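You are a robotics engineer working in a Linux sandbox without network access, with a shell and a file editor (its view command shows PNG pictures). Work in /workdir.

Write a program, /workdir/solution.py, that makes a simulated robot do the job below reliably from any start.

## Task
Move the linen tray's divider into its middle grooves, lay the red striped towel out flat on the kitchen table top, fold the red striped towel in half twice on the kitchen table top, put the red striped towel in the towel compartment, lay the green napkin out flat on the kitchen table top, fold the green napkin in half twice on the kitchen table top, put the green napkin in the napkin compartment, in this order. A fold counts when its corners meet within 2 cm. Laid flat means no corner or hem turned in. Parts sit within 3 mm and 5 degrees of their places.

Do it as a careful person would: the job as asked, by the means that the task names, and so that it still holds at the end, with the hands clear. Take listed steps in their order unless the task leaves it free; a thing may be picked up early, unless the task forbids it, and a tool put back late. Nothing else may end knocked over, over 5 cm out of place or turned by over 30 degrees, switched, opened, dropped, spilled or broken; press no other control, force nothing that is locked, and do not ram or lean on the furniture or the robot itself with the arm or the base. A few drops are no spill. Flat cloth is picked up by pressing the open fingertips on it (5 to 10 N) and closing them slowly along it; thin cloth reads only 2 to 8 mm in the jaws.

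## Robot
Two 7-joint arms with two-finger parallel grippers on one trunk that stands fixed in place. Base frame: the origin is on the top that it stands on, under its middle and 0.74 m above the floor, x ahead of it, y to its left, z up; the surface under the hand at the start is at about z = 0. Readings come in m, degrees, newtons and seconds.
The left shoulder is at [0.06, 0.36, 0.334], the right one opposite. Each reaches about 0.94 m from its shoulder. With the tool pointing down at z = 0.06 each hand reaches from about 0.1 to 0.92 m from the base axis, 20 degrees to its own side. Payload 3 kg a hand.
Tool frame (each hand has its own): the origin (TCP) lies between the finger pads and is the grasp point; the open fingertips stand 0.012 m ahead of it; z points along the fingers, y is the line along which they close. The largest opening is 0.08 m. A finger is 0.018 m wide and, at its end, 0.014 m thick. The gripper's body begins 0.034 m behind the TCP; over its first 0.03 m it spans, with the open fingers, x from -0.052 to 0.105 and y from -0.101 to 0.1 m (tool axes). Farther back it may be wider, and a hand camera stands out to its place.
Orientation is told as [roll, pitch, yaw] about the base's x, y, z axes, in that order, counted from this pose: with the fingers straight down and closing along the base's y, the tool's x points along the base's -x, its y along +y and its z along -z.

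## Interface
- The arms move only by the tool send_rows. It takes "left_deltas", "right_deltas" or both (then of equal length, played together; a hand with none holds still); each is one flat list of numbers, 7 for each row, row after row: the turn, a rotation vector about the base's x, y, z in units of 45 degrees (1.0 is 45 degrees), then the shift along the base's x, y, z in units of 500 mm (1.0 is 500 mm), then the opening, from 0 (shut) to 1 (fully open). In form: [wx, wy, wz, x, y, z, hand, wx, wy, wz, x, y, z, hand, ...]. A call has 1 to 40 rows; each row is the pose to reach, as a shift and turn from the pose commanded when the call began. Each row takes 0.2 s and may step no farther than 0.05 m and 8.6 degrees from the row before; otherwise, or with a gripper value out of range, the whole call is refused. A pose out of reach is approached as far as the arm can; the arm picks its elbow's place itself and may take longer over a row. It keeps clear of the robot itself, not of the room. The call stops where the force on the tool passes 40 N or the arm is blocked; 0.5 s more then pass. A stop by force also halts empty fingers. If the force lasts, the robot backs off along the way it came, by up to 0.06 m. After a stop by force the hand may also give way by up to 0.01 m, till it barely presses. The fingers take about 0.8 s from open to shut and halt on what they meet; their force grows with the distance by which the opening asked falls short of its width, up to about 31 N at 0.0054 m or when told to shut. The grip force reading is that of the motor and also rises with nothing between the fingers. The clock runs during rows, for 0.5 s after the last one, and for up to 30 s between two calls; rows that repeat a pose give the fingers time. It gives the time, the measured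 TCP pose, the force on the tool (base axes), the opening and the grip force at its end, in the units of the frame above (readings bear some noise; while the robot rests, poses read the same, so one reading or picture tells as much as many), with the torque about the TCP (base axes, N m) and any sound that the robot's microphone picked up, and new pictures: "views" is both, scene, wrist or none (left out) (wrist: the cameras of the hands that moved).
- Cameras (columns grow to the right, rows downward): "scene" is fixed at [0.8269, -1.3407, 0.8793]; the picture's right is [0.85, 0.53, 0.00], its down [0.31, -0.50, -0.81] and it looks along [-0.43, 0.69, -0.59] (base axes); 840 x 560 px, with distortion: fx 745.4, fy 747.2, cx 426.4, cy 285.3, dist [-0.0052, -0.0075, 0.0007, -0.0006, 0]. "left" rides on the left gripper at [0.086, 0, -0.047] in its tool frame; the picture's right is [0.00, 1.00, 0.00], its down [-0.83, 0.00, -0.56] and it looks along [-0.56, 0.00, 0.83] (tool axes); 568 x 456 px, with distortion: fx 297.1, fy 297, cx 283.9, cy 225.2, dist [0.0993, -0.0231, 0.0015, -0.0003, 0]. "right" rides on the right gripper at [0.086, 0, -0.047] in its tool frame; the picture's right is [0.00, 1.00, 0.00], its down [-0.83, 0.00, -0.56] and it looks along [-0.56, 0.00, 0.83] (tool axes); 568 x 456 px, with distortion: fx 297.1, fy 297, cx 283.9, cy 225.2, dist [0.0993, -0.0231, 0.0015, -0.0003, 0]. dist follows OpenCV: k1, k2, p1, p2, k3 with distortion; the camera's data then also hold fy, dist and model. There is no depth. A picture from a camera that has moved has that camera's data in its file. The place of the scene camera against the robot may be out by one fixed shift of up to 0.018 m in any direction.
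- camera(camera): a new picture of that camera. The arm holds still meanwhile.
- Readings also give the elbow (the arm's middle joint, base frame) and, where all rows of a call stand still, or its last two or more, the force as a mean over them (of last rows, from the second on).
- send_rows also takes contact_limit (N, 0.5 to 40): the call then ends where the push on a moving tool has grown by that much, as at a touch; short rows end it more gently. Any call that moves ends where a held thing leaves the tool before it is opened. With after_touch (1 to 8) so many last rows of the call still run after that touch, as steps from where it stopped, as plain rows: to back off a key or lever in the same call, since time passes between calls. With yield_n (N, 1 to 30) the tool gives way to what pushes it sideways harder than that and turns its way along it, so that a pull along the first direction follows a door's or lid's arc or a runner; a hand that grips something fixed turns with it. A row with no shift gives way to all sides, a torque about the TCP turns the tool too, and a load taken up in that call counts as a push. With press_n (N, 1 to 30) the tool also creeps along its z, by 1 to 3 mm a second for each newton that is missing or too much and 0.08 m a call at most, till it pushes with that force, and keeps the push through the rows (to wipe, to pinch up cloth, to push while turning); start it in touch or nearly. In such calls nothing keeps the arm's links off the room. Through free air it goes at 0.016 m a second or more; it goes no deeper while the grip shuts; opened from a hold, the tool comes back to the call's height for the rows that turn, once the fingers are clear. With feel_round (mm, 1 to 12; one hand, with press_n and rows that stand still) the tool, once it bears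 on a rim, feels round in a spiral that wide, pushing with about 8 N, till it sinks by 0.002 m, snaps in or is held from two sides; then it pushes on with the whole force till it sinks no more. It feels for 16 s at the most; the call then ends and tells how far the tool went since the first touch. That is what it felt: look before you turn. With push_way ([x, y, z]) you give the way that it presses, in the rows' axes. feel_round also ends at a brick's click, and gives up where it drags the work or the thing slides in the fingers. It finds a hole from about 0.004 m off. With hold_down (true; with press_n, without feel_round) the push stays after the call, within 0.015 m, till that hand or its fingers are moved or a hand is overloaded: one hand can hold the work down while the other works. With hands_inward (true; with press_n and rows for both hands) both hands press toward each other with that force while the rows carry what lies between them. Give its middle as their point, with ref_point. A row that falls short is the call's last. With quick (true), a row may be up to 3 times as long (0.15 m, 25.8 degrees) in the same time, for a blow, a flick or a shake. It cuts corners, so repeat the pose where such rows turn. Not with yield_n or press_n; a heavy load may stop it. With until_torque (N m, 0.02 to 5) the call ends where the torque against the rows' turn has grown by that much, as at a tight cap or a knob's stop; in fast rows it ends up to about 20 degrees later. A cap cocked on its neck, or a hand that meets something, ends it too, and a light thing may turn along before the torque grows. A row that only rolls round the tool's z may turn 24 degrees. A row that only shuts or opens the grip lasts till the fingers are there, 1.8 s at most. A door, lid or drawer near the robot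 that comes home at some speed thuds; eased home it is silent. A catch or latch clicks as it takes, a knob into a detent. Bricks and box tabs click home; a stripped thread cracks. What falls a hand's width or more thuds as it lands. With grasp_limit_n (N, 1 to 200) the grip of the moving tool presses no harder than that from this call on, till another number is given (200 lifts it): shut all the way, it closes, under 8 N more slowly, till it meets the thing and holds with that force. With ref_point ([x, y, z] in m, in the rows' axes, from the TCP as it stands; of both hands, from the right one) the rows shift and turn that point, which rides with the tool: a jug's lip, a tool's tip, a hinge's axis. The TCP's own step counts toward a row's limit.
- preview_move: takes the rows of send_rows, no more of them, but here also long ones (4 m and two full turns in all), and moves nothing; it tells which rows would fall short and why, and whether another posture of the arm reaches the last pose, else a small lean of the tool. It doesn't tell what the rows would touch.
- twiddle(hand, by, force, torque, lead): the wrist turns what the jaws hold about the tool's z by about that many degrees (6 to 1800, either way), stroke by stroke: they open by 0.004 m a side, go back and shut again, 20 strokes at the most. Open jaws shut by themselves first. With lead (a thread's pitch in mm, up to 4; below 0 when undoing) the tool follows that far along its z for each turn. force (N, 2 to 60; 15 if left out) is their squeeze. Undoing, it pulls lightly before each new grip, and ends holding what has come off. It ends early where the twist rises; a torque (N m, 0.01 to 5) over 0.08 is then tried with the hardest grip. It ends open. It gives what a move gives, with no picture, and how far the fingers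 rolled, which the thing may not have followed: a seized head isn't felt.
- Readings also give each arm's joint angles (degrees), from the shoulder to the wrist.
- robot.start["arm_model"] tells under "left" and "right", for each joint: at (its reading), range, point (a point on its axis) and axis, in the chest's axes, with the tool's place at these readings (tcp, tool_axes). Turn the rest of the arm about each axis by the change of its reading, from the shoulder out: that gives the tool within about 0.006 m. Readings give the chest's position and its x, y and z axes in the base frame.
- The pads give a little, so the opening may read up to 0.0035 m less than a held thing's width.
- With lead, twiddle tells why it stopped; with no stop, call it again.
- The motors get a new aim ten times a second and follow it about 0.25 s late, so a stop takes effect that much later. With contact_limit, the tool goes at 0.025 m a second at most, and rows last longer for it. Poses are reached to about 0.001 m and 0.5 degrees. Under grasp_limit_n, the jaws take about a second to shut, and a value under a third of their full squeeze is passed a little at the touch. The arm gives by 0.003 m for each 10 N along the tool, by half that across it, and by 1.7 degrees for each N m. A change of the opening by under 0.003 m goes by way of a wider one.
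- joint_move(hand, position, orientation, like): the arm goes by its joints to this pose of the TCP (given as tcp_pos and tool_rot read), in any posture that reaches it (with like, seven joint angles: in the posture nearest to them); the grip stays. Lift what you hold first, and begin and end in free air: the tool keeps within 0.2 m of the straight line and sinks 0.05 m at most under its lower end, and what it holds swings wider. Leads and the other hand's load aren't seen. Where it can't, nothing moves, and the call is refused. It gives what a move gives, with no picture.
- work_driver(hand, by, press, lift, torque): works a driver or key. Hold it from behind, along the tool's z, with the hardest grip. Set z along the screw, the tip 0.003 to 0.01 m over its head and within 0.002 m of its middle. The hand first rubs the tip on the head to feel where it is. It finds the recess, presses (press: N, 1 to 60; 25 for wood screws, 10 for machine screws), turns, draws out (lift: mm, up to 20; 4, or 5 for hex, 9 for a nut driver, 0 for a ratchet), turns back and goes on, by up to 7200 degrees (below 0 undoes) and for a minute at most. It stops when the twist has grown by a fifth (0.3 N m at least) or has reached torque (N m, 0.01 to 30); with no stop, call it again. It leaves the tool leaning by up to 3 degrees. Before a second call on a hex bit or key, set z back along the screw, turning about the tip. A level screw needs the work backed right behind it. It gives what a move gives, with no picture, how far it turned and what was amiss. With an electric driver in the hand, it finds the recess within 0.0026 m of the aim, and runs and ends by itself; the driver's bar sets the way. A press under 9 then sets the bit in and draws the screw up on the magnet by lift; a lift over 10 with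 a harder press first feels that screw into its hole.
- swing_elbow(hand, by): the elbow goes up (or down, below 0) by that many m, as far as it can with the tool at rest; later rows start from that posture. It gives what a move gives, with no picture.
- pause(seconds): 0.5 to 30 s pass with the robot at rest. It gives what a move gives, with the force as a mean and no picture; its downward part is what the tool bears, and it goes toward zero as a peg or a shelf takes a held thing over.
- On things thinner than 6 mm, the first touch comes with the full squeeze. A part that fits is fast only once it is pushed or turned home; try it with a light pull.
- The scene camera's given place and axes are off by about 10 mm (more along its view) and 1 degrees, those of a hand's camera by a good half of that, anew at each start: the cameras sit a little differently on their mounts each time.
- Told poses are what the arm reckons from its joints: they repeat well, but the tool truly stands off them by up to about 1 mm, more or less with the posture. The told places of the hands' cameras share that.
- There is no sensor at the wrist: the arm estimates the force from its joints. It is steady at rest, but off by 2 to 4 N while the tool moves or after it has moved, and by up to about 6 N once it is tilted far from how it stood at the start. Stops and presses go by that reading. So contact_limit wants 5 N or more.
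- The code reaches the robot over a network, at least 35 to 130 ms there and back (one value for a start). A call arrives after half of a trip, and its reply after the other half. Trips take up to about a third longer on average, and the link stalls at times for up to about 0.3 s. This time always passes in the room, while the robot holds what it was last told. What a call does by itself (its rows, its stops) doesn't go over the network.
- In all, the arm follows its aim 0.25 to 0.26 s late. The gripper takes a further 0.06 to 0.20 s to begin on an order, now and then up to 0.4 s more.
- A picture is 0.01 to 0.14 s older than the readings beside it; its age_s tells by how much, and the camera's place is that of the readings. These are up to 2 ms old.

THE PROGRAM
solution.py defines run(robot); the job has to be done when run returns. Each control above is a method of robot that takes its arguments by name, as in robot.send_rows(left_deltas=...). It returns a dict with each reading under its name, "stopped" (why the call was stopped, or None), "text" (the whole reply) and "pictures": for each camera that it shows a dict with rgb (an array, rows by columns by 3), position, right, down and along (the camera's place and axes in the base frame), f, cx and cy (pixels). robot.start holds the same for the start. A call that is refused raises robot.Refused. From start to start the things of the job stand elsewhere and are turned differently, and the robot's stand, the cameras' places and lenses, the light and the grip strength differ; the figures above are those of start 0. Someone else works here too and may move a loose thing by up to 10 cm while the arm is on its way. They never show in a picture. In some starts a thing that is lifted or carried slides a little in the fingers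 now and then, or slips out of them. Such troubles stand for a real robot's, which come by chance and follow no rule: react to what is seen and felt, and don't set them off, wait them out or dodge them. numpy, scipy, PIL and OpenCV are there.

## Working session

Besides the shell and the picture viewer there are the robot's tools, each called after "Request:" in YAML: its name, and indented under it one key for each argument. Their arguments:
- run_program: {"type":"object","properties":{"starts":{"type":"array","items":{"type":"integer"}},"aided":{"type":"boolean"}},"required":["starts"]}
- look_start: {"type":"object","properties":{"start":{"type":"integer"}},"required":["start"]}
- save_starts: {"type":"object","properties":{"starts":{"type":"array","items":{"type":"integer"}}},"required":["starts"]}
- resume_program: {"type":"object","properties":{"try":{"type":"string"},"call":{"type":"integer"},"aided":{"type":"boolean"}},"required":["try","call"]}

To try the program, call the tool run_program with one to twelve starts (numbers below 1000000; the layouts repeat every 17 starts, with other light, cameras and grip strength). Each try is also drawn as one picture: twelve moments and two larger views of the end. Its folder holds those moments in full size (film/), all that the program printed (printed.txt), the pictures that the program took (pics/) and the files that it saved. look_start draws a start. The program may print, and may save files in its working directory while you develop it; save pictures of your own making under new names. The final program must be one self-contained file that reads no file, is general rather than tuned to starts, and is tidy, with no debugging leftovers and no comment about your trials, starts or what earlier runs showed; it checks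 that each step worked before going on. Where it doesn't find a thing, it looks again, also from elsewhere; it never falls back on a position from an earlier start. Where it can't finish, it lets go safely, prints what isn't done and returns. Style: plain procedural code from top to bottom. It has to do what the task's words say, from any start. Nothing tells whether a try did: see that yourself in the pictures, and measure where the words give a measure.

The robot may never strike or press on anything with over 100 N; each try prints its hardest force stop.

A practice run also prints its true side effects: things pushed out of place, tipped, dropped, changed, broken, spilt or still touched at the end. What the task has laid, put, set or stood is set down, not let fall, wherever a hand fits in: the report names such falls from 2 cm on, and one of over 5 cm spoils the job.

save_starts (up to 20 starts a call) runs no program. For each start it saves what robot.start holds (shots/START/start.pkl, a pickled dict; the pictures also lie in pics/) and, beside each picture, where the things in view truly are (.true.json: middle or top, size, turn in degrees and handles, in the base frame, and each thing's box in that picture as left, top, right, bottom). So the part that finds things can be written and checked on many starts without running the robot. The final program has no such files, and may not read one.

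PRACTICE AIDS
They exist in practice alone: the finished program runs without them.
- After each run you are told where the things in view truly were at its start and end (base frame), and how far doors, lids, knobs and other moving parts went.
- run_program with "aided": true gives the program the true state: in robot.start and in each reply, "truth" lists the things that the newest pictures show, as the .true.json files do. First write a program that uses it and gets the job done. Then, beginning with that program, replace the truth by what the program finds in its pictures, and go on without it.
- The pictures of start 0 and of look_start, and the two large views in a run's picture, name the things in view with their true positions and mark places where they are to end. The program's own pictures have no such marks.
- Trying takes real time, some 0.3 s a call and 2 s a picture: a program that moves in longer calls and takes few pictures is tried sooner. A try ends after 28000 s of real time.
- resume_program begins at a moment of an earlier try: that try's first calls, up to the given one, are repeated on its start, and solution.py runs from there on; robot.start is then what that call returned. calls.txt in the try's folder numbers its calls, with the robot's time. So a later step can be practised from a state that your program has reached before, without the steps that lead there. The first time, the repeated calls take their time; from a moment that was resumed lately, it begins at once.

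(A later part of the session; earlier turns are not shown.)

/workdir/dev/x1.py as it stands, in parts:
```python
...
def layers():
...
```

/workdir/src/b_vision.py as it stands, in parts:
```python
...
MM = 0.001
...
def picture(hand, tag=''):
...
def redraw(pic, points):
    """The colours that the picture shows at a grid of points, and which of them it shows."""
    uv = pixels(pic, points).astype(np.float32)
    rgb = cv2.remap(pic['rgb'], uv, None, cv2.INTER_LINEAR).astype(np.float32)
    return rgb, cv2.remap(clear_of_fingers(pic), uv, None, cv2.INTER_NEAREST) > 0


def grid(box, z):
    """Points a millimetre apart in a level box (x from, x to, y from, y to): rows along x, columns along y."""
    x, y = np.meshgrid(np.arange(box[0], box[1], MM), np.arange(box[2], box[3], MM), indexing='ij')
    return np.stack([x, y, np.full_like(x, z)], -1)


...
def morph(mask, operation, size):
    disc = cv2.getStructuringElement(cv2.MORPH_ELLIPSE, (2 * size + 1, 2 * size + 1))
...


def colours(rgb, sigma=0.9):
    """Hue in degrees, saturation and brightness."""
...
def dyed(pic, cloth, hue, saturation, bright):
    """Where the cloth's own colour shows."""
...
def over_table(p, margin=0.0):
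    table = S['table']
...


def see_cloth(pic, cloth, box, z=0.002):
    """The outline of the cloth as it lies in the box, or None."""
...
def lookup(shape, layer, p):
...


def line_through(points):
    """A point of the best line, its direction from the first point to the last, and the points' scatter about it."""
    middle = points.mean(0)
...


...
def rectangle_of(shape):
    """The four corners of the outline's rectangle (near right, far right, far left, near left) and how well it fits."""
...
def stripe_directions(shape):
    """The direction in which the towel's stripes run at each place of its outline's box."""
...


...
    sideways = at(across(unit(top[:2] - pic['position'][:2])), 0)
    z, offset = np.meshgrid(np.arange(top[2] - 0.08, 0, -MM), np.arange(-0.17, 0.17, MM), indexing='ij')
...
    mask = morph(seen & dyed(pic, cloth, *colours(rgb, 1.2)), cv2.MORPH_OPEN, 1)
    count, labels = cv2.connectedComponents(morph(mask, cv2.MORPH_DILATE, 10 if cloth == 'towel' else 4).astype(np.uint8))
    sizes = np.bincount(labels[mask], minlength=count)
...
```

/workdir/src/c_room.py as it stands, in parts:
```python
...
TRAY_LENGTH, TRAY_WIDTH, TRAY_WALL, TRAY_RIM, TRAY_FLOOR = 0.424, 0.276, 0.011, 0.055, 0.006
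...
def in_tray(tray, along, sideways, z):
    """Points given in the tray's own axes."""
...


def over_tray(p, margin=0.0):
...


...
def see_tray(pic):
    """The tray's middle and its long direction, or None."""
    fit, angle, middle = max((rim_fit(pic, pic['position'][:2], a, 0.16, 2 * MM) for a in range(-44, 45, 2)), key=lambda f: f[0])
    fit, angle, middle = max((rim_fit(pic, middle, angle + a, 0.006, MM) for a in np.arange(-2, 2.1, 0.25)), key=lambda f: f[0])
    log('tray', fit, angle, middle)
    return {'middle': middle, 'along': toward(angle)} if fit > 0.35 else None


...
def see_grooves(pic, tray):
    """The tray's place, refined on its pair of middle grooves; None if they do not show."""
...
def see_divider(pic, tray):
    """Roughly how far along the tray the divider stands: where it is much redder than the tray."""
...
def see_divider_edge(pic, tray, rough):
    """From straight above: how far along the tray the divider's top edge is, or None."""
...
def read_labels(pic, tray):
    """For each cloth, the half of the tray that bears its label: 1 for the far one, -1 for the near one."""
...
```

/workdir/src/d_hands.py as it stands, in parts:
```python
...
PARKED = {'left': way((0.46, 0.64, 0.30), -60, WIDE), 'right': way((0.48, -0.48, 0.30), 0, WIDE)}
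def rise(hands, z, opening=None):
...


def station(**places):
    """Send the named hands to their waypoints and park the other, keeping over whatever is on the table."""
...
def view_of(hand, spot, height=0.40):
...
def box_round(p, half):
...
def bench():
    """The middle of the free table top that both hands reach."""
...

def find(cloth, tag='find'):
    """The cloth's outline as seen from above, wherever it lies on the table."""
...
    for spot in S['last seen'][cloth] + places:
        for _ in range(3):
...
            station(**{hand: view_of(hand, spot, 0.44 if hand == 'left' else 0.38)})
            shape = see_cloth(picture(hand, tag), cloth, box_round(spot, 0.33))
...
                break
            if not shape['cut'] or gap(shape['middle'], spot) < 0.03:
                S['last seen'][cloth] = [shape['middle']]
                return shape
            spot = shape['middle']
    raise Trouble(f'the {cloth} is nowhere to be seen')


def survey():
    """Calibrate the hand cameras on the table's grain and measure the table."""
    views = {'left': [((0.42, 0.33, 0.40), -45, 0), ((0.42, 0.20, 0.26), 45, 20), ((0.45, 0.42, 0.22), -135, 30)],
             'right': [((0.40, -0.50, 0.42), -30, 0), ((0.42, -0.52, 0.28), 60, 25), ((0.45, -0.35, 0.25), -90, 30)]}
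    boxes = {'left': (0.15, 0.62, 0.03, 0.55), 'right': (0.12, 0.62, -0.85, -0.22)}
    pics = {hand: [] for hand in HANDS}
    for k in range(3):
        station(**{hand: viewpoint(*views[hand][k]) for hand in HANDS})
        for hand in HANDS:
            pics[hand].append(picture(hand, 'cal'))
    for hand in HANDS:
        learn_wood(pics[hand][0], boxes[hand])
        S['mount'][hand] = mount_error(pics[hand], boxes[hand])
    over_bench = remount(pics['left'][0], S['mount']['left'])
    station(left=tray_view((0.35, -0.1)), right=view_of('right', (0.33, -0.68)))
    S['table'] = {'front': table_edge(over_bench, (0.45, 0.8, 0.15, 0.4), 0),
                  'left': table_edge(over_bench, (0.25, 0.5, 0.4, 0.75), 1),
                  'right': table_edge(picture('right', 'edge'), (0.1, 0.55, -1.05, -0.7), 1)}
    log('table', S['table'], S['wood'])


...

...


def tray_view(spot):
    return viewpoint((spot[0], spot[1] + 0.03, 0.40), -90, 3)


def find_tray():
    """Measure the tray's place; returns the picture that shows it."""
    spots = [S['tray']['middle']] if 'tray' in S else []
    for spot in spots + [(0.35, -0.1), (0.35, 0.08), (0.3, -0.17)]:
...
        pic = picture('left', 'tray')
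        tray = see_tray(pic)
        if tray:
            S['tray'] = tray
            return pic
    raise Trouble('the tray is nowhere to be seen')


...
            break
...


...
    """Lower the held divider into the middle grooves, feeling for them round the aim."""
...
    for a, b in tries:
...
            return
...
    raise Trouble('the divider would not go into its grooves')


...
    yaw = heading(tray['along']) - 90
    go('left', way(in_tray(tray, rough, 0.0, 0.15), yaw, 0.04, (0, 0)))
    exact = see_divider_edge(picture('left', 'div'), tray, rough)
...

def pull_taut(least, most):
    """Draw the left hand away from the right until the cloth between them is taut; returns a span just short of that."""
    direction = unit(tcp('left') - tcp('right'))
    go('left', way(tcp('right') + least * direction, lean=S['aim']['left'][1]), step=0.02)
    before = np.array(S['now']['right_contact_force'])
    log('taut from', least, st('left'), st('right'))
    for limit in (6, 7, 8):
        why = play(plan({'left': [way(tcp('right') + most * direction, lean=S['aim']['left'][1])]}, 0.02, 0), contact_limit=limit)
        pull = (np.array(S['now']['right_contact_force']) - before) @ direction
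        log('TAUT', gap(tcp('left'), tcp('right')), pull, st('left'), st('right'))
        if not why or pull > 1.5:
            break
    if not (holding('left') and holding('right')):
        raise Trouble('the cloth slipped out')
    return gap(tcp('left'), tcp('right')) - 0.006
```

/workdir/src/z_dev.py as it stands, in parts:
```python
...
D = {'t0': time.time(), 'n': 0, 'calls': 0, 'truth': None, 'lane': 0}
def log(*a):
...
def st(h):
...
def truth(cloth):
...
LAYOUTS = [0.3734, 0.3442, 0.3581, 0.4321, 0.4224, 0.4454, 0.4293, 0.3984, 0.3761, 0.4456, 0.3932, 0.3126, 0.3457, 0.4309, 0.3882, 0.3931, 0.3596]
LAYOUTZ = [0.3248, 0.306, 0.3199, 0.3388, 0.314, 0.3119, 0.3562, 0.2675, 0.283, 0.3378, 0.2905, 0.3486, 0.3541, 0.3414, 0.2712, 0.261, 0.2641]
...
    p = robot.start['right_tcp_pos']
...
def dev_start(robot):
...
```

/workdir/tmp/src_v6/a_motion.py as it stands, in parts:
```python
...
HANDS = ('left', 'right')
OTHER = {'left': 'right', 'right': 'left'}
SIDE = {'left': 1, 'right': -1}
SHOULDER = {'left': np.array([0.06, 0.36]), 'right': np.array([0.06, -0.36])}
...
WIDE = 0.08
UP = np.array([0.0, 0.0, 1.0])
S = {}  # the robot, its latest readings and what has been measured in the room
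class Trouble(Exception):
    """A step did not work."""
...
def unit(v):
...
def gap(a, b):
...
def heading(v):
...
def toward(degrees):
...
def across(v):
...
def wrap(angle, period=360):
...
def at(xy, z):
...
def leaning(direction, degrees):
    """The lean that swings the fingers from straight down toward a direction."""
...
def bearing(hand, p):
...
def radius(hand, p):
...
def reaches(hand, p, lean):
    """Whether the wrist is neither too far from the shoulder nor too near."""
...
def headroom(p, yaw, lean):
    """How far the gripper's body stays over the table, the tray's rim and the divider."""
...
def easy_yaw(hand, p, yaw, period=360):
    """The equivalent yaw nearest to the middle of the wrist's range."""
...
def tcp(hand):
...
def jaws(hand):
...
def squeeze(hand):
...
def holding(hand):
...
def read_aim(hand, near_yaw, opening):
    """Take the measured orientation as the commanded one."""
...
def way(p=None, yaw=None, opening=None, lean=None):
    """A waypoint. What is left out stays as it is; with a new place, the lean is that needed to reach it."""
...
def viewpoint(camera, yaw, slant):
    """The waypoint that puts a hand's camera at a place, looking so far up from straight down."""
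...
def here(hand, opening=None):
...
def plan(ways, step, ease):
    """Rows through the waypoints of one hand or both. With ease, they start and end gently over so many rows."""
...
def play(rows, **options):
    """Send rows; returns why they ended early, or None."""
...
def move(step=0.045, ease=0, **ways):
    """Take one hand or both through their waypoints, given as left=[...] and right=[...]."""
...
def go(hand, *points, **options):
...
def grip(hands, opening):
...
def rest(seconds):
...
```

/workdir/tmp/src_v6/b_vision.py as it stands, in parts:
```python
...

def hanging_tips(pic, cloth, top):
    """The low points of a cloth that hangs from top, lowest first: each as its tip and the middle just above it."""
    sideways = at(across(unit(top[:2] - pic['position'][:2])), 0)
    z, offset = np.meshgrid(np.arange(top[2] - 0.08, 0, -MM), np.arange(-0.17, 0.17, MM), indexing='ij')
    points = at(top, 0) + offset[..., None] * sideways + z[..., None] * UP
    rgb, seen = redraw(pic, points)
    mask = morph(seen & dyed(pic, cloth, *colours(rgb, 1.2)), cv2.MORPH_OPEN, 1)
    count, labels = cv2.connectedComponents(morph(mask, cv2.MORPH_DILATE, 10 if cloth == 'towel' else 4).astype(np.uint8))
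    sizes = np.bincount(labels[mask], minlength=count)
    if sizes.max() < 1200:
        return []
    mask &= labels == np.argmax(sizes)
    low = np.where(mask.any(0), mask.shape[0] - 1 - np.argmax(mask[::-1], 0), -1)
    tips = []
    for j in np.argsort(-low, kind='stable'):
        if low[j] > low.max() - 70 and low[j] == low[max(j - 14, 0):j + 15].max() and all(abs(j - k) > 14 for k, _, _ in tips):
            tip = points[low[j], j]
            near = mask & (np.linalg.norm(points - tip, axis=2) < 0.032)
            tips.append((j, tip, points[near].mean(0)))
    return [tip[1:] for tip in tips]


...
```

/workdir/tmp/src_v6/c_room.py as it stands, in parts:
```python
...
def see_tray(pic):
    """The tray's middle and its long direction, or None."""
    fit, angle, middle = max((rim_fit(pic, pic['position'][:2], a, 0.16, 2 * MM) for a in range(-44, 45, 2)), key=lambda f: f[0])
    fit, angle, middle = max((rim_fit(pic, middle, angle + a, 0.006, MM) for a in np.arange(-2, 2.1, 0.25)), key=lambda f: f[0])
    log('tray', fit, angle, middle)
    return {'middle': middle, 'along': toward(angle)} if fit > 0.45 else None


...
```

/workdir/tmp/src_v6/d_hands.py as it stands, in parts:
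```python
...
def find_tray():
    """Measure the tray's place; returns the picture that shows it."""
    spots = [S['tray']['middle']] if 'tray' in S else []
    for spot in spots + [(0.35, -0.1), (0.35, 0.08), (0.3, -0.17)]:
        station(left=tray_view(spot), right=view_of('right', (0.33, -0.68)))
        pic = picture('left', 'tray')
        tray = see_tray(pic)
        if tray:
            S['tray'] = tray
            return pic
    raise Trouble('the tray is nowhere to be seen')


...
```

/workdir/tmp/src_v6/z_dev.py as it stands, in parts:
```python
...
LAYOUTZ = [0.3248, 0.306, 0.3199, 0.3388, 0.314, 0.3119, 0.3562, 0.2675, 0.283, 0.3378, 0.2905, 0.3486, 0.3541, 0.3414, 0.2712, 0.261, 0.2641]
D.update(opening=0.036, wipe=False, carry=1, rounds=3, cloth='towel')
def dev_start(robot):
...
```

```bash
cd /workdir; grep -n "TRAY_WALL\|fit > 0.45" src/c_room.py; python3 - <<'E'
s=open('src/c_room.py').read()
s=s.replace("if fit > 0.45 else None","if fit > 0.35 else None")
open('src/c_room.py','w').write(s)

s=open('src/d_hands.py').read()
a=s.index('def find(cloth'); b=s.index('def survey')
s=s[:a]+'''def find(cloth, tag='find'):
    """The cloth's outline as seen from above, wherever it lies on the table."""
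    places = [(0.36, -0.68), bench(), (0.1, -0.7), (0.36, -0.35), S['tray']['middle'], (0.22, 0.1)]
    for spot in S['last seen'][cloth] + places:
        for _ in range(3):
            hand = 'left' if spot[1] > -0.25 else 'right'
            station(**{hand: view_of(hand, spot, 0.44 if hand == 'left' else 0.38)})
            shape = see_cloth(picture(hand, tag), cloth, box_round(spot, 0.33))
            if shape is None or shape['area'] < 0.004:
                break
            if not shape['cut'] or gap(shape['middle'], spot) < 0.03:
                S['last seen'][cloth] = [shape['middle']]
                return shape
            spot = shape['middle']
    raise Trouble(f'the {cloth} is nowhere to be seen')


'''+s[b:]
a=s.index('def seat_divider')
s=s[:a]+'''def lower_to_touch(xy, lowest):
    """Lower the left hand until what it holds meets something; returns the height reached."""
    for _ in range(4):
        before = tcp('left')[2]
        why = play(plan({'left': [way(at(xy, lowest), lean=(0, 0))]}, 0.03, 0), contact_limit=6)
        log('touch', st('left'))
        if not holding('left'):
            raise Trouble('the divider slipped out')
        if not why or before - tcp('left')[2] < 0.004:
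            break
    return tcp('left')[2]


def seat_divider(tray, offset):
    """Lower the held divider into the middle grooves, feeling for them round the aim."""
    depth = TRAY_RIM - TRAY_FLOOR
    on_rim, clear = DIVIDER_GRIP + depth, DIVIDER_GRIP + depth + 0.008
    tries = [(0, 0), (0, 0), (-1, 0), (1, 0), (0, 1), (0, -1), (-1, -1), (1, 1), (1, -1), (-1, 1), (-2, 0), (2, 0), (0, 2), (0, -2)]
    for a, b in tries:
        xy = in_tray(tray, offset + a * 0.0012, b * 0.0012, 0.0)
        go('left', way(at(tcp('left'), clear), lean=(0, 0)), way(at(xy, clear), lean=(0, 0)), step=0.02)
        z = lower_to_touch(xy, on_rim - depth - 0.002)
        log('seat', a, b, z)
        if z < on_rim - depth + 0.004:
            return
        if z < on_rim - 0.005:
            # One end has gone in and tilted the divider in the fingers: level it on the rim.
            beside = in_tray(tray, offset - 0.03, 0.0, 0.0)
            go('left', way(at(xy, clear + 0.04), lean=(0, 0)), way(at(beside, clear + 0.035), lean=(0, 0)), step=0.02)
            on_rim = lower_to_touch(beside, DIVIDER_GRIP + depth - 0.01)
            clear = on_rim + 0.008
    raise Trouble('the divider would not go into its grooves')


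def move_divider(tray, rough):
    yaw = heading(tray['along']) - 90
    go('left', way(in_tray(tray, rough, 0.0, 0.15), yaw, 0.04, (0, 0)))
    exact = see_divider_edge(picture('left', 'div'), tray, rough)
    if exact is None or abs(exact - rough) > 0.006:
        raise Trouble('the divider is not where it was seen')
    go('left', way(in_tray(tray, exact, 0.0, DIVIDER_GRIP), lean=(0, 0)), step=0.03)
    grip(['left'], 0)
    log('div grip', st('left'))
    if jaws('left') < 0.003:
        raise Trouble('the fingers missed the divider')
    seat_divider(tray, exact - rough)


def set_divider():
    seated = False
    for attempt in range(8):
        pic = find_tray()
        rough = see_divider(pic, S['tray'])
        if rough is None:
            continue
        if seated and abs(rough) < 0.012:
            S['half'] = read_labels(pic, S['tray'])
            return
        tray = (see_grooves(pic, S['tray']) if abs(rough) > 0.04 else None) or S['tray']
        try:
            seated = False
            move_divider(tray, see_divider(pic, tray) or rough)
            seated = True
        except Trouble as trouble:
            log('TROUBLE', trouble)
            if holding('left'):
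                lower_to_touch(tcp('left'), DIVIDER_GRIP)
        grip(['left'], 0.04)
    raise Trouble('the divider is not in its middle grooves')


# ---------------------------------------------------------------- taking hold of cloth

PINCH_Z = 0.014
PINCH = 0.05  # the opening from which a single layer is pinched up


def can_press(hand, p, yaw, lean):
    return (abs(yaw - bearing(hand, p) + 45 * SIDE[hand]) < 160 and radius(hand, p) > 0.345 and reaches(hand, p, lean)
            and headroom(p, yaw, lean) > 0.004)


def level_lean(hand, p, yaw):
    """A lean that keeps both fingertips level and lets the hand press at a place; None if there is none."""
    leans = (leaning(yaw, degrees) for degrees in sorted(range(-39, 22, 3), key=abs))
    return next((lean for lean in leans if can_press(hand, p, yaw, lean)), None)


def pinch_at(hand, edge, inward, yaw=None):
    """The waypoint for pinching a cloth at a point of its edge, closing across it; None if out of reach."""
    opening = D['opening']
    p = at(edge + inward * (opening / 2 + D['overlap']), PINCH_Z)
    if not over_table(at(edge, 0), 0.002) or over_tray(p, 0.045):
        return None
    easiest = easy_yaw(hand, p, heading(inward) + 90, 180)
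    for yaw in [easiest, easy_yaw(hand, p, easiest + 180)] if yaw is None else [easy_yaw(hand, p, yaw)]:
        lean = level_lean(hand, p, yaw)
        if lean is not None:
            return way(p, yaw, opening, lean)
    return None


def above(spot, height):
    return way(spot[0] + height * UP, spot[1], spot[3], spot[2])


def still_there(hand, cloth, shape, p):
    """Whether the cloth under the hand still lies as it was seen."""
    pic = picture(hand, 'hover')
    points = grid(box_round(p, 0.07), 0.002)[::2, ::2]
    rgb, seen = redraw(pic, points)
    before, now = lookup(shape, shape['mask'], points[..., :2]), dyed(pic, cloth, *colours(rgb))
    gone, come = morph(before, cv2.MORPH_ERODE, 5) & seen, ~morph(before, cv2.MORPH_DILATE, 10) & seen
    log('still there', now[gone].mean() if gone.any() else None, now[come].mean() if come.any() else None)
    return (not gone.any() or now[gone].mean() > 0.4) and (not come.any() or now[come].mean() < 0.3)


def approach(cloth, shape, spots):
    """Bring the open hands just over their spots, making sure on the way that the cloth has not been moved."""
    rise(spots, 0.1)
    move(**{hand: [way(at(spot[0], max(0.12, tcp(hand)[2] - 0.12)), spot[1], spot[3]), above(spot, 0.086)] for hand, spot in spots.items()})
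    if not all(still_there(hand, cloth, shape, spot[0]) for hand, spot in spots.items()):
        raise Trouble(f'the {cloth} has been moved')
    move(step=0.03, **{hand: [above(spot, 0.022)] for hand, spot in spots.items()})


def squeeze_fully(hand):
    """Shut the jaws afresh if they do not hold with their full force."""
    for _ in range(2):
        if holding(hand) and squeeze(hand) < 15:
            play({hand: [here(hand, jaws(hand) + 0.003), here(hand, 0), here(hand, 0)]})
            log('RESHUT', st(hand))


def press_shut(hand, spot, force=8, rows=6, slide=0.0, tilt=0.0):
    """Press the open fingertips on the cloth and close them along it, shifting by slide and leaning by tilt meanwhile."""
    play(plan({hand: [above(spot, 0.007)]}, 0.012, 0))
    p, yaw, lean, opening = here(hand)
    shares = [0, 0, 0, *np.linspace(0, 1, rows + 1), 1]
    play({hand: [(p + share * slide, yaw, lean + share * tilt, (1 - share) * opening) for share in shares]}, press_n=force)
    log('pressed', st(hand))
    grip([hand], 0)
    squeeze_fully(hand)
    log('PINCH', 'ok' if holding(hand) else 'MISS', st(hand))


def pinch(cloth, shape, **spots):
    """Pinch the cloth up at a spot for each named hand. The hands stay down."""
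    approach(cloth, shape, spots)
    for hand, spot in spots.items():
        press_shut(hand, spot)
    return all(holding(hand) for hand in spots)


def let_go(hands, opening=PINCH, sweep=None):
    """Open low over the table and come away, on request first stroking the held edge flat along a direction."""
    play({hand: [here(hand, opening)] * 2 for hand in hands})
    if sweep is not None:
        move(step=0.012, **{hand: [way(tcp(hand) + at(sweep, 0), lean=S['aim'][hand][1])] for hand in hands})
    move(step=0.02, **{hand: [way(tcp(hand) + 0.05 * UP, lean=S['aim'][hand][1])] for hand in hands})


'''+s[s.index('def pull_taut'):]
s=s.replace('''def tray_view(spot):''','''DIVIDER_GRIP = 0.068  # the height at which the fingers take the standing divider


def tray_view(spot):''')
s=s.replace('''        station(left=tray_view(spot), right=view_of('right', (0.33, -0.68)))
        pic = picture''','''        station(left=tray_view(spot))
        pic = picture''')
open('src/d_hands.py','w').write(s)
E
cat > src/e_spread.py <<'E'


# ---------------------------------------------------------------- laying a cloth out

SIZE = {'towel': (0.42, 0.30), 'napkin': (0.32, 0.32)}
INSET = 0.02  # how far from an edge's end a hand takes it


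def hem_beside(shape, index, side, distance):
    """The outline's point at a distance from one of its points, the way into the cloth there, and how crooked it is."""
    line = shape['outline']
    steps = side * np.arange(int(distance / MM) - 25, int(distance / MM) + 16)
    middle, direction, scatter = line_through(line[(index + steps) % len(line)])
    stray = abs((line[index] - middle) @ across(direction))
    return line[(index + steps[25]) % len(line)], side * across(direction), scatter / 0.002 + stray / 0.012


def corner_grips(corners):
    """Ways to take a cloth by a corner, each as its flaw, the point of the edge and the way into the cloth."""
    return [(corner['flaw'], corner['at'], unit(corner['back'] + corner['ahead'])) for corner in corners]


def first_grips(shape, cloth, corners):
    """The towel is best taken by a corner; the napkin a little beside one, so that its free corners come to lie apart."""
    grips = [(flaw + 1.5 * (cloth == 'napkin'), edge, inward) for flaw, edge, inward in corner_grips(corners)]
    for corner in corners:
        for side in (-1, 1):
            edge, inward, crooked = hem_beside(shape, corner['index'], side, 0.065)
            grips.append((corner['flaw'] + crooked + 2 * (cloth == 'towel'), edge, inward))
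    return grips


def outer_grips(shape, centre):
    """Ways to take a cloth anywhere on its outline, the farther from a centre the better."""
    grips = []
    for index in range(0, len(shape['outline']), 15):
        edge, inward, crooked = hem_beside(shape, index, 1, 0.025)
        if not lookup(shape, shape['unseen'], edge):
            grips.append((gap(edge, centre), edge, inward))
    farthest = max([distance for distance, _, _ in grips], default=0)
    return [(6 + 50 * (farthest - distance), edge, inward) for distance, edge, inward in grips]


def pinch_edge(hand, cloth, shape, grips):
    """Pinch the cloth up by the best of the grips that has not been tried in vain; returns whether it holds."""
    for flaw, edge, inward in sorted(grips, key=lambda g: g[0]):
        spot = pinch_at(hand, edge, inward, heading(inward) - 90) if hand == 'left' else None
        spot = spot or pinch_at(hand, edge, inward)
        if spot and all(gap(spot[0], old) > 0.015 for old in S['tried']):
            break
    else:
        return False
    log('edge spot', flaw, spot[0], spot[1], truth(cloth)[0])
    S['tried'].append(spot[0])
    if pinch(cloth, shape, **{hand: spot}):
        go(hand, way(tcp(hand) + 0.04 * UP), step=0.015)
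        squeeze_fully(hand)
    if not holding(hand):
        let_go([hand])
    return holding(hand)


def hang_up(cloth):
    """Lift the cloth by the right hand and bring it over the bench; returns how far down it hangs."""
    p, height = tcp('right'), np.hypot(*SIZE[cloth]) + 0.1
    place = bench() + [0.02, -0.05]
    go('left', viewpoint(at(place + [0, 0.4], 0.42), -90, 62))
    out = SHOULDER['right'] + max(0.42, radius('right', p)) * toward(bearing('right', p))
    path = [way(at(out, 0.25)), way(at(out, height))]
    if p[1] < -0.25:
        path = [way(at(out, 0.25)), way((0.40, -0.6, height - 0.05), 0), way((0.46, -0.25, height), 30)]
    S['last seen'][cloth] = [bench()]
    go('right', *path, way(at(place, height), 60), ease=5)
    squeeze_fully('right')
    rest(1.0)
    lowest = hanging_end(picture('left', 'rough'), cloth, tcp('right'))
    log('HANG', lowest and height - lowest, st('right'), truth(cloth)[0])
    if lowest is None or height - lowest < 0.26:
        raise Trouble(f'the {cloth} does not hang freely from the hand')
    return height - lowest


def trail(hand, cloth, length):
    """Lower the hanging cloth onto the bench, drawing it toward the hand's own side; the other hand pinches its far end."""
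    side, other = SIDE[hand], OTHER[hand]
    x, y = bench() + [0.02, -0.035 - 0.055 * side]
    end = max(length - 0.26, 0.13)
    path = [(-0.03, length + 0.03), (0.07, length - 0.04), (0.07 + 1.2 * (length - 0.04 - end), end)]
    go(hand, *[way((x, y + side * ahead, z)) for ahead, z in path], step=0.03, ease=3)
    S['tried'] = []
    for attempt in range(3):
        go(other, viewpoint((x - 0.02, y - side * 0.14, 0.32), 75 * side, 25))
        shape = see_cloth(picture(other, 'trail'), cloth, (x - 0.2, x + 0.2, *sorted([y - side * 0.2, y + side * 0.22])))
        if shape is None or not holding(hand):
            break
        far = np.min(side * shape['outline'][:, 1]) + 0.05
        corners = [c for c in shape['corners'] if side * c['at'][1] < far]
        grips = corner_grips(corners) if other == 'left' else first_grips(shape, cloth, corners)
        if pinch_edge(other, cloth, shape, grips + outer_grips(shape, tcp(hand)[:2])):
            return
    raise Trouble(f'the far end of the {cloth} could not be taken')


def pair(right, direction, span, z):
    """Waypoints for both hands, the left one a span from the right, with their cameras on the outside."""
    return {'right': way(at(right, z), direction), 'left': way(at(right + span * toward(direction), z), direction - 180)}


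def together(*pairs, **options):
    move(**{hand: [p[hand] for p in pairs] for hand in HANDS}, **options)


def hang_from_left(cloth):
    """The right hand lets go, and the left one lifts the cloth clear of the bench."""
    (x, y), height = bench(), np.hypot(*SIZE[cloth]) + 0.05
    together({'right': way((x, y - 0.2, 0.16), 90), 'left': way((x, y + 0.05, 0.22), -90)}, ease=3)
    go('right', way(at(tcp('right'), 0.07)))
    grip(['right'], WIDE)
    together({'right': way((x, y - 0.4, 0.25)), 'left': way((x + 0.02, y, height))}, ease=3)


def lay_diagonal(cloth):
    """Stretch the cloth between the hands and draw it in over the table's front edge; the right hand lets go."""
    front, diagonal = S['table']['front'], np.hypot(*SIZE[cloth])
    span = min(gap(tcp('left'), tcp('right')), 0.7 * diagonal) - 0.02
    together(pair(np.array([front - 0.13, 0.1]), 90, span, 0.30), ease=3)
    span = pull_taut(span, diagonal + 0.02) - 0.005
    direction = 70 if cloth == 'towel' else 62
    end = np.array([front - 0.36, S['table']['left'] - 0.38])
    together(*[pair(np.array([front + 0.05, end[1] - 0.05]), 90, span, z) for z in (0.30, 0.09)], ease=3)
    laid = pair(end, direction, span, 0.05)
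    together(laid, step=0.028)
    move(right=[way(at(end, 0.02))], left=[way(laid['left'][0] - 0.02 * UP, lean=leaning(direction - 180, 12))])
    let_go(['right'])
    return end


def take_next_corner(cloth, dropped):
    """The right hand takes the corner that lies a long hem away from the one in the left hand."""
    length = SIZE[cloth][0]
    for attempt in range(3):
        go('right', way(at(tcp('right'), 0.15)), viewpoint(at(bench() - [0.13, 0.14], 0.42), 0, 22))
        shape = see_cloth(picture('right', 'diag'), cloth, box_round(bench(), 0.3))
        if shape is None or not holding('left'):
            break
        diagonal = unit(tcp('left')[:2] - dropped)
        held, choices = tcp('left')[:2] + 0.02 * diagonal, []
        for corner in shape['corners']:
            to_held, misfit = unit(held - corner['at']), abs(gap(held, corner['at']) / length - 0.98)
            along, side = sorted([corner['back'], corner['ahead']], key=lambda edge: -edge @ to_held)
            inward = unit(side - (side @ along) * along)
            spot = pinch_at('right', corner['at'] + INSET * along, inward, heading(inward) + 90 * np.sign(across(inward) @ along))
            log('  corner', corner['at'], corner['flaw'], misfit, along @ to_held, (corner['at'] - held) @ across(diagonal), bool(spot))
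            if spot and misfit < 0.14 and abs((corner['at'] - held) @ across(diagonal)) > 0.12:
                choices.append((corner['flaw'] + 15 * misfit + 5 * (1 - along @ to_held), spot))
        flaw, spot = min(choices, key=lambda choice: choice[0], default=(np.inf, None))
        log('NEXT', flaw, truth(cloth))
        if flaw > 4.5:
            break
        if pinch(cloth, shape, right=spot):
            return
        let_go(['right'])
    raise Trouble(f'no second corner of the {cloth} could be taken')


def open_hem(shape, cloth):
    """The pinches near both ends of the best long hem that lies open to view and in reach, or None."""
    stripes = stripe_directions(shape) if cloth == 'towel' else None
    hems = []
    for right in shape['corners']:
        for left in shape['corners']:
            a, b = right['at'], left['at']
            along, misfit = unit(b - a), abs(gap(a, b) / SIZE[cloth][0] - 0.99)
            if abs(heading(along) - 90) > 65 or misfit > 0.12:
                continue
            line = a + np.linspace(0.06, 0.94, 30)[:, None] * (b - a)
            for inward in (across(along), -across(along)):
                clean = lookup(shape, shape['mask'], line + 0.022 * inward) & ~lookup(shape, shape['mask'], line - 0.018 * inward)
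                if cloth == 'towel':
                    clean &= np.abs(wrap(lookup(shape, stripes, line + 0.035 * inward) - heading(along), 180)) < 25
                spots = {'right': pinch_at('right', a + INSET * along, inward, heading(along)),
                         'left': pinch_at('left', b - INSET * along, inward, heading(along) - 180)}
                if all(spots.values()):
                    hems.append((6 * np.mean(~clean) + right['flaw'] + left['flaw'] + 8 * misfit, spots))
    flaw, spots = min(hems, key=lambda hem: hem[0], default=(np.inf, None))
    log('HEM', flaw, spots and [s[0] for s in spots.values()])
    return spots if flaw < 4.5 else None


def lay_flat(cloth):
    """Lift the cloth by both ends of a hem and draw it in over the table's front edge."""
    front, (length, depth) = S['table']['front'], SIZE[cloth]
    span = min(gap(tcp('left')[:2], tcp('right')[:2]), length - 2 * INSET) - 0.015
    middle = S['table']['left'] - max(length / 2 + 0.015, 0.21)
    S['last seen'][cloth] = [bench()]
    move(step=0.02, **{hand: [way(at(tcp(hand) + 0.008 * unit(tcp(OTHER[hand]) - tcp(hand)), 0.07))] for hand in HANDS})
    for hand in HANDS:
        squeeze_fully(hand)
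    together(pair(np.array([front - 0.13, middle - span / 2]), 90, span, depth + 0.05), ease=3)
    span = pull_taut(span, length + 0.01)
    y, near = middle - span / 2, front + 0.018 - depth
    together(*[pair(np.array([x, y]), 90, span, z) for x, z in ((front + 0.05, depth + 0.03), (front + 0.05, 0.08))], ease=3)
    picture('right', 'hung'); log('hung', truth(cloth))
    together(*[pair(np.array([x, y]), 90, span, z) for x, z in ((front - 0.06, 0.06), (near + 0.03, 0.045), (near, 0.019))], step=0.025)
    let_go(HANDS, PINCH, (-0.03, 0) if D['wipe'] else None)


def fetch(cloth, shape):
    """Bring a cloth that offers no edge to the right hand onto the bench, by a pinch anywhere on it."""
    depth = cv2.distanceTransform(shape['mask'].astype(np.uint8), cv2.DIST_L2, 5)[::12, ::12] * MM
    points = grid(shape['box'], PINCH_Z)[::12, ::12]
    for p in points[depth > 0.01][np.argsort(-depth[depth > 0.01])]:
        tray = S['tray']
        along, sideways = (p[:2] - tray['middle']) @ tray['along'], (p[:2] - tray['middle']) @ across(tray['along'])
        if over_tray(p, 0.045):
            p = p + (TRAY_FLOOR + 0.01) * UP
            if not (0.062 < abs(along) < 0.18 and abs(sideways) < 0.08):
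                continue
        for hand in HANDS:
            for yaw in heading(tray['along']) + np.array([0, 180, 90, -90]):
                yaw = easy_yaw(hand, p, yaw)
                if over_table(p, 0.03) and can_press(hand, p, yaw, (0, 0)) and all(gap(p, old) > 0.02 for old in S['tried']):
                    S['tried'].append(p)
                    log('FETCH', hand, p, yaw)
                    station(**{hand: way(at(p, 0.25), yaw, PINCH)})
                    if pinch(cloth, shape, **{hand: way(p, yaw, PINCH, (0, 0))}):
                        go(hand, way(tcp(hand) + 0.04 * UP), step=0.015)
                    set_down(cloth)
                    return
    S['tried'] = []


def unfurl(cloth, shape):
    """Take a heap up, find two neighbouring corners of it and lay it out by them."""
    if shape['middle'][1] > -0.2:
        station(right=way((0.42, -0.05, 0.25), 45, WIDE))
    tried = len(S['tried'])
    if not pinch_edge('right', cloth, shape, first_grips(shape, cloth, shape['corners']) + outer_grips(shape, shape['middle'])):
        if len(S['tried']) == tried:
            fetch(cloth, shape)
        return
    length, diagonal = hang_up(cloth), np.hypot(*SIZE[cloth])
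    trail('right', cloth, length)
    log('SPAN', length / diagonal, truth(cloth)[0], st('left'), st('right'))
    if length < (0.9 if cloth == 'towel' else 0.72) * diagonal:
        hang_from_left(cloth)
        trail('left', cloth, diagonal - 0.02)
    S['tried'] = []
    take_next_corner(cloth, lay_diagonal(cloth))
    lay_flat(cloth)


def set_down(cloth):
    """Bring whatever the hands still hold down on the bench and open them."""
    holders = sorted((hand for hand in HANDS if holding(hand)), key=lambda hand: tcp(hand)[2])
    low = all(tcp(hand)[2] < 0.03 and over_table(tcp(hand), 0.01) and not over_tray(tcp(hand)) for hand in holders)
    carrier = None if low else holders[-1]
    idle = [hand for hand in HANDS if hand != carrier and S['aim'][hand][2] < 0.02]
    if idle:
        let_go(idle, 0.03)
    if carrier:
        rise([OTHER[carrier]], 0.2)
        go(OTHER[carrier], PARKED[OTHER[carrier]])
        S['last seen'][cloth] = [bench()]
        go(carrier, way(at(tcp(carrier), 0.25)), way(at(tcp(carrier), 0.55)), way(at(bench() + [0.05, 0.02], 0.55), -60 * SIDE[carrier]),
           way(at(bench() + [0, -0.1], 0.035)), ease=3)
        let_go([carrier])
E
python3 - <<'E'
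s=open('/workdir/src/b_vision.py').read()
a=s.index('def hanging_tips')
s=s[:a]+'''def hanging_end(pic, cloth, top):
    """The height of the lowest point of a cloth that hangs from top, or None."""
    sideways = at(across(unit(top[:2] - pic['position'][:2])), 0)
    z, offset = np.meshgrid(np.arange(top[2] - 0.08, 0, -MM), np.arange(-0.17, 0.17, MM), indexing='ij')
    rgb, seen = redraw(pic, at(top, 0) + offset[..., None] * sideways + z[..., None] * UP)
    mask = morph(seen & dyed(pic, cloth, *colours(rgb, 1.2)), cv2.MORPH_OPEN, 1)
    count, labels = cv2.connectedComponents(morph(mask, cv2.MORPH_DILATE, 10 if cloth == 'towel' else 4).astype(np.uint8))
    sizes = np.bincount(labels[mask], minlength=count)
    return float(z[mask & (labels == np.argmax(sizes))].min()) if sizes.max() > 1200 else None
'''
open('/workdir/src/b_vision.py','w').write(s)
E
cat > src/f_fold.py <<'E'


# ---------------------------------------------------------------- folding and putting away

def folds_shown(shape, cloth):
    """0 for a cloth that lies flat and square to the table, 1 or 2 for one neatly folded so often, else None."""
    fit, (length, depth) = rectangle_of(shape), SIZE[cloth]
    log('RECT', fit['quad'], fit['missing'], fit['stray'], fit['length'], fit['depth'], shape['area'], truth(cloth))
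    if shape['cut'] or fit['missing'].max() > 0.014 or fit['stray'] > 0.016:
        return None
    sizes = [(length, depth), (length / 2, depth), (length / 2, depth / 2)]
    misfits = np.array(sizes) - [fit['length'], fit['depth']]
    return next((folds for folds, misfit in enumerate(misfits) if misfit.min() > -0.015 and misfit.max() < 0.014 + 0.007 * folds), None)


def abreast(middle, direction, span, z, tilt, extra=(0, 0)):
    """Waypoints for both hands on either side of a middle, leaning toward each other by tilt and together by extra."""
    ways = {}
    for hand, yaw in (('right', direction), ('left', direction - 180)):
        ways[hand] = way(at(middle - span / 2 * toward(yaw), z), yaw, None, leaning(yaw, tilt) + extra)
    return ways


def tilt_for(span):
    """Hands that work close together lean toward each other, so that their wrists keep apart."""
    return float(np.clip((0.2 - span) * 130, 0, 10))


def spots_abreast(right, left, opening, extra=(0, 0)):
    """The pinches at both ends of a line, closing across it; None if they are out of reach."""
    span = gap(right, left) - 2 * INSET
    ways = abreast((right + left) / 2, wrap(heading(left - right)), span, PINCH_Z, tilt_for(span), extra)
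    ways = {hand: (*w[:3], opening) for hand, w in ways.items()}
    return ways if all(can_press(hand, *w[:3]) and over_table(w[0], 0.01) for hand, w in ways.items()) else None


def crease_spots(shape, folds):
    """The pinches at both ends of the next crease: the first one runs along x, the second along y."""
    quad = np.roll(rectangle_of(shape)['quad'], 1 - folds, 0)
    return spots_abreast((quad[0] + quad[1]) / 2, (quad[2] + quad[3]) / 2, PINCH)


def pinch_both_layers(hand, spot):
    """Pinch the open edge of a folded cloth, harder and wider until the jaws hold both layers."""
    for k in range(5):
        opening, force, rows = D['two'][(D['first'] + k) % len(D['two'])]
        spot = (*spot[:3], opening)
        play({hand: [here(hand, opening)]})
        press_shut(hand, spot, force, rows)
        picture(hand, 'two'); log('TWO', opening, force, rows, jaws(hand), truth(D['cloth'])[0])
        if jaws(hand) > 0.0032:
            return
        p, yaw, lean, _ = here(hand)
        play({hand: [(at(p, 0.0135) + at(0.001 * share * toward(yaw), 0), yaw, lean, share * opening) for share in (0.25, 0.5, 0.75, 1, 1)]})
        go(hand, above(spot, 0.022), step=0.015)
    raise Trouble('the fingers do not get both layers')


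def lay_along(end, direction, length):
    """The places and heights by which a cloth hanging so far down is laid out behind the hands."""
    return [(end - back * toward(direction), z) for back, z in ((length + 0.035, length + 0.04), (length - 0.005, length), (0.035, 0.05))]


def fold(cloth, shape, folds):
    """Lift the cloth by both ends of its middle line, so that its halves fall together, and lay it down again."""
    spots = crease_spots(shape, folds)
    approach(cloth, shape, spots)
    if folds:
        pinch_both_layers('right', spots['right'])
    else:
        press_shut('right', spots['right'])
    press_shut('left', spots['left'])
    if not all(holding(hand) for hand in HANDS):
        raise Trouble('a pinch missed')
    right, left = tcp('right')[:2], tcp('left')[:2]
    middle, span, half = (right + left) / 2, gap(right, left), SIZE[cloth][folds] / 2
    direction, tilt, front = 90 * folds, tilt_for(span), S['table']['front']
    clear = S['tray']['middle'][1] + TRAY_WIDTH / 2 + 0.105
    end = np.array([front - 0.018 - half, clear + INSET + span / 2] if folds else [front - 0.012 - INSET - span / 2, clear + half])
    path = [abreast(middle, wrap(heading(left - right)), span, z, tilt) for z in (0.05, half + 0.04)]
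    path += [abreast(p, direction, span, z, tilt) for p, z in lay_along(end, direction + 90, half) + [(end, 0.02 + 0.004 * folds)]]
    for ways in path:
        p, yaw, lean, _ = ways['right']
        duck = 0 if folds else D['duck'] * np.clip((p[2] - 0.05) / 0.1, 0, 1)
        ways['right'] = way(p, yaw, None, lean + leaning(90, duck))
    S['last seen'][cloth] = [bench()]
    together(*path[:3], step=0.022, ease=2)
    rest(0.5)
    picture('left', 'hung'); log('FOLD hung', st('left'), st('right'), truth(cloth)[0])
    if not all(holding(hand) for hand in HANDS):
        raise Trouble(f'the {cloth} slipped out')
    together(*path[3:], step=0.022)
    log('FOLD laid', st('left'), st('right'))
    let_go(HANDS, PINCH, 0.025 * toward(direction + 90) if D['wipe'] else None)


def carry_spots(shape):
    """The pinches at both ends of the second crease, the near fingers beside the cloth and a little lower."""
    quad = rectangle_of(shape)['quad']
    inward = -across(unit(quad[3] - quad[0]))
    opening, tilt = D['plow']
    return spots_abreast(*(quad[[0, 3]] + (opening / 2 - 0.006) * inward), opening, leaning(heading(inward), tilt))


def put_away(cloth, shape):
    """Take the folded cloth by its crease and lay it into its compartment, from the divider outward."""
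    find_tray()
    station(left=view_of('left', bench(), 0.3))
    spots, tray, half = carry_spots(shape), S['tray'], S['half'][cloth]
    approach(cloth, shape, spots)
    inward = -across(unit(spots['left'][0] - spots['right'][0]))
    for hand, spot in spots.items():
        press_shut(hand, spot, 8, 5, at(inward * (spot[3] / 2 - 0.002), 0), leaning(heading(inward), 6))
        picture(hand, 'plow'); log('PLOW', jaws(hand), truth(cloth)[0])
    if min(jaws(hand) for hand in HANDS) < 0.0025:
        raise Trouble('a pinch missed')
    right, left = tcp('right')[:2], tcp('left')[:2]
    middle, span, length = (right + left) / 2, gap(right, left), SIZE[cloth][1] / 2
    direction, tilt, high = heading(tray['along']) + 90, tilt_for(span), length + 0.11
    sideways = min(TRAY_WIDTH / 2 - TRAY_WALL - 0.012 - INSET - span / 2, 0.04) if half < 0 else 0.0
    end = in_tray(tray, half * (length + 0.004 + 0.012 * (half > 0)), sideways, 0.0)[:2]
    path = lay_along(end, direction - 90 * half, length - 0.012)
    path = [(middle, 0.05), (middle + 0.06 * inward, high), (path[1][0], high)] + [(path[1][0] - half * 0.008 * tray['along'], length + 0.02)] \
        + [(p, z + 0.012) for p, z in path[1:]] + [(end, 0.032)]
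    path = [abreast(p, direction, span, z, tilt) for p, z in path]
    S['last seen'][cloth] = [tray['middle']]
    together(*path[:3], step=0.025, ease=3)
    rest(1.0)
    picture('left', 'carry'); log('CARRY', st('left'), st('right'), truth(cloth)[0])
    if not all(holding(hand) for hand in HANDS):
        raise Trouble(f'the {cloth} slipped out')
    together(*path[3:], step=0.018)
    picture('left', 'put'); log('PUT', st('left'), st('right'), truth(cloth)[0])
    let_go(HANDS, 0.03)


def stowed(cloth):
    """Whether the cloth lies neatly folded in its compartment."""
    pic = find_tray()
    middle = in_tray(S['tray'], S['half'][cloth] * 0.103, 0.0, 0.0)
    shape = see_cloth(pic, cloth, box_round(middle, 0.15), TRAY_FLOOR + 0.005)
    log('STOWED', truth(cloth))
    return shape is not None and (folds_shown(shape, cloth) == 2 or D['lenient'])


def do_cloth(cloth):
    """Look at the cloth and do its next step, until it lies in its compartment. A spoilt step is done afresh."""
    S['tried'] = []
    folded = relaid = 0
    for attempt in range(30):
        if S['now']['clock'] > D['until']: return
        shape = find(cloth)
        folds = folds_shown(shape, cloth)
        log('STATE', folds, folded, relaid)
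        try:
            if folds == folded == 2 and carry_spots(shape):
                put_away(cloth, shape)
                if stowed(cloth):
                    return
            elif folds in (0, 1) and folds <= folded and crease_spots(shape, folds):
                folded, relaid = folds + 1, 0
                fold(cloth, shape, folds)
            else:
                folded = 0
                hem = open_hem(shape, cloth) if relaid < 3 and shape['area'] > 0.62 * np.prod(SIZE[cloth]) else None
                relaid = relaid + 1 if hem else 0
                if not hem:
                    unfurl(cloth, shape)
                elif pinch(cloth, shape, **hem):
                    lay_flat(cloth)
                else:
                    raise Trouble('a pinch missed')
        except Trouble as trouble:
            log('TROUBLE', trouble, st('left'), st('right'))
            recover(cloth)
    raise Trouble(f'the {cloth} is not folded and put away')


def recover(cloth):
    for attempt in range(3):
        try:
            return set_down(cloth)
        except Trouble as trouble:
            log('TROUBLE in set_down', trouble, st('left'), st('right'))
    grip(HANDS, PINCH)


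def run(robot):
    S.update({'robot': robot, 'now': {k: v for k, v in robot.start.items() if k != 'pictures'}, 'aim': {}, 'wood': {},
              'mount': {hand: np.zeros(6) for hand in HANDS}, 'last seen': {'towel': [], 'napkin': []}})
    for hand in HANDS:
        read_aim(hand, 0, WIDE)
    dev_start(robot)
    try:
        survey()
        set_divider()
        do_cloth(D['cloth'])
    except Exception:
        log(traceback.format_exc())
E
python3 - <<'E'
s=open('/workdir/src/z_dev.py').read()
a=s.index("D.update(opening=0.036")
s=s[:a]+'''D.update(opening=0.05, overlap=-0.003, wipe=False, cloth='towel', duck=30, plow=(0.04, 5), first=0, lenient=True, until=430,
         two=[(0.08, 10, 8), (0.06, 20, 6), (0.08, 20, 8), (0.07, 10, 1), (0.065, 12, 7)])
def layout(robot):
    p = robot.start['right_tcp_pos']
    return int(np.argmin(np.hypot(np.array(LAYOUTS) - p[0], np.array(LAYOUTZ) - p[2])))
def dev_start(robot):
    k = layout(robot); j = k // 2
    D.update(lane=k, cloth=['towel', 'napkin'][k % 2], wipe=j in (1, 2, 5), first=j % 5, plow=[(0.04, 5), (0.05, 7)][j in (2, 3, 4)])
    if j % 2: D.update(opening=0.056, overlap=0.004)
    log('lane', {x: D[x] for x in ('lane', 'cloth', 'opening', 'wipe', 'first', 'plow')})
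'''
open('/workdir/src/z_dev.py','w').write(s)
E
./build.sh
```

```text
5:TRAY_LENGTH, TRAY_WIDTH, TRAY_WALL, TRAY_RIM, TRAY_FLOOR = 0.424, 0.276, 0.011, 0.055, 0.006
43:    m, n, r, w = [int(round(size / cell)) for size in (TRAY_LENGTH / 2, TRAY_WIDTH / 2, reach, TRAY_WALL)]
61:    return {'middle': middle, 'along': toward(angle)} if fit > 0.45 else None
1453 solution.py
```

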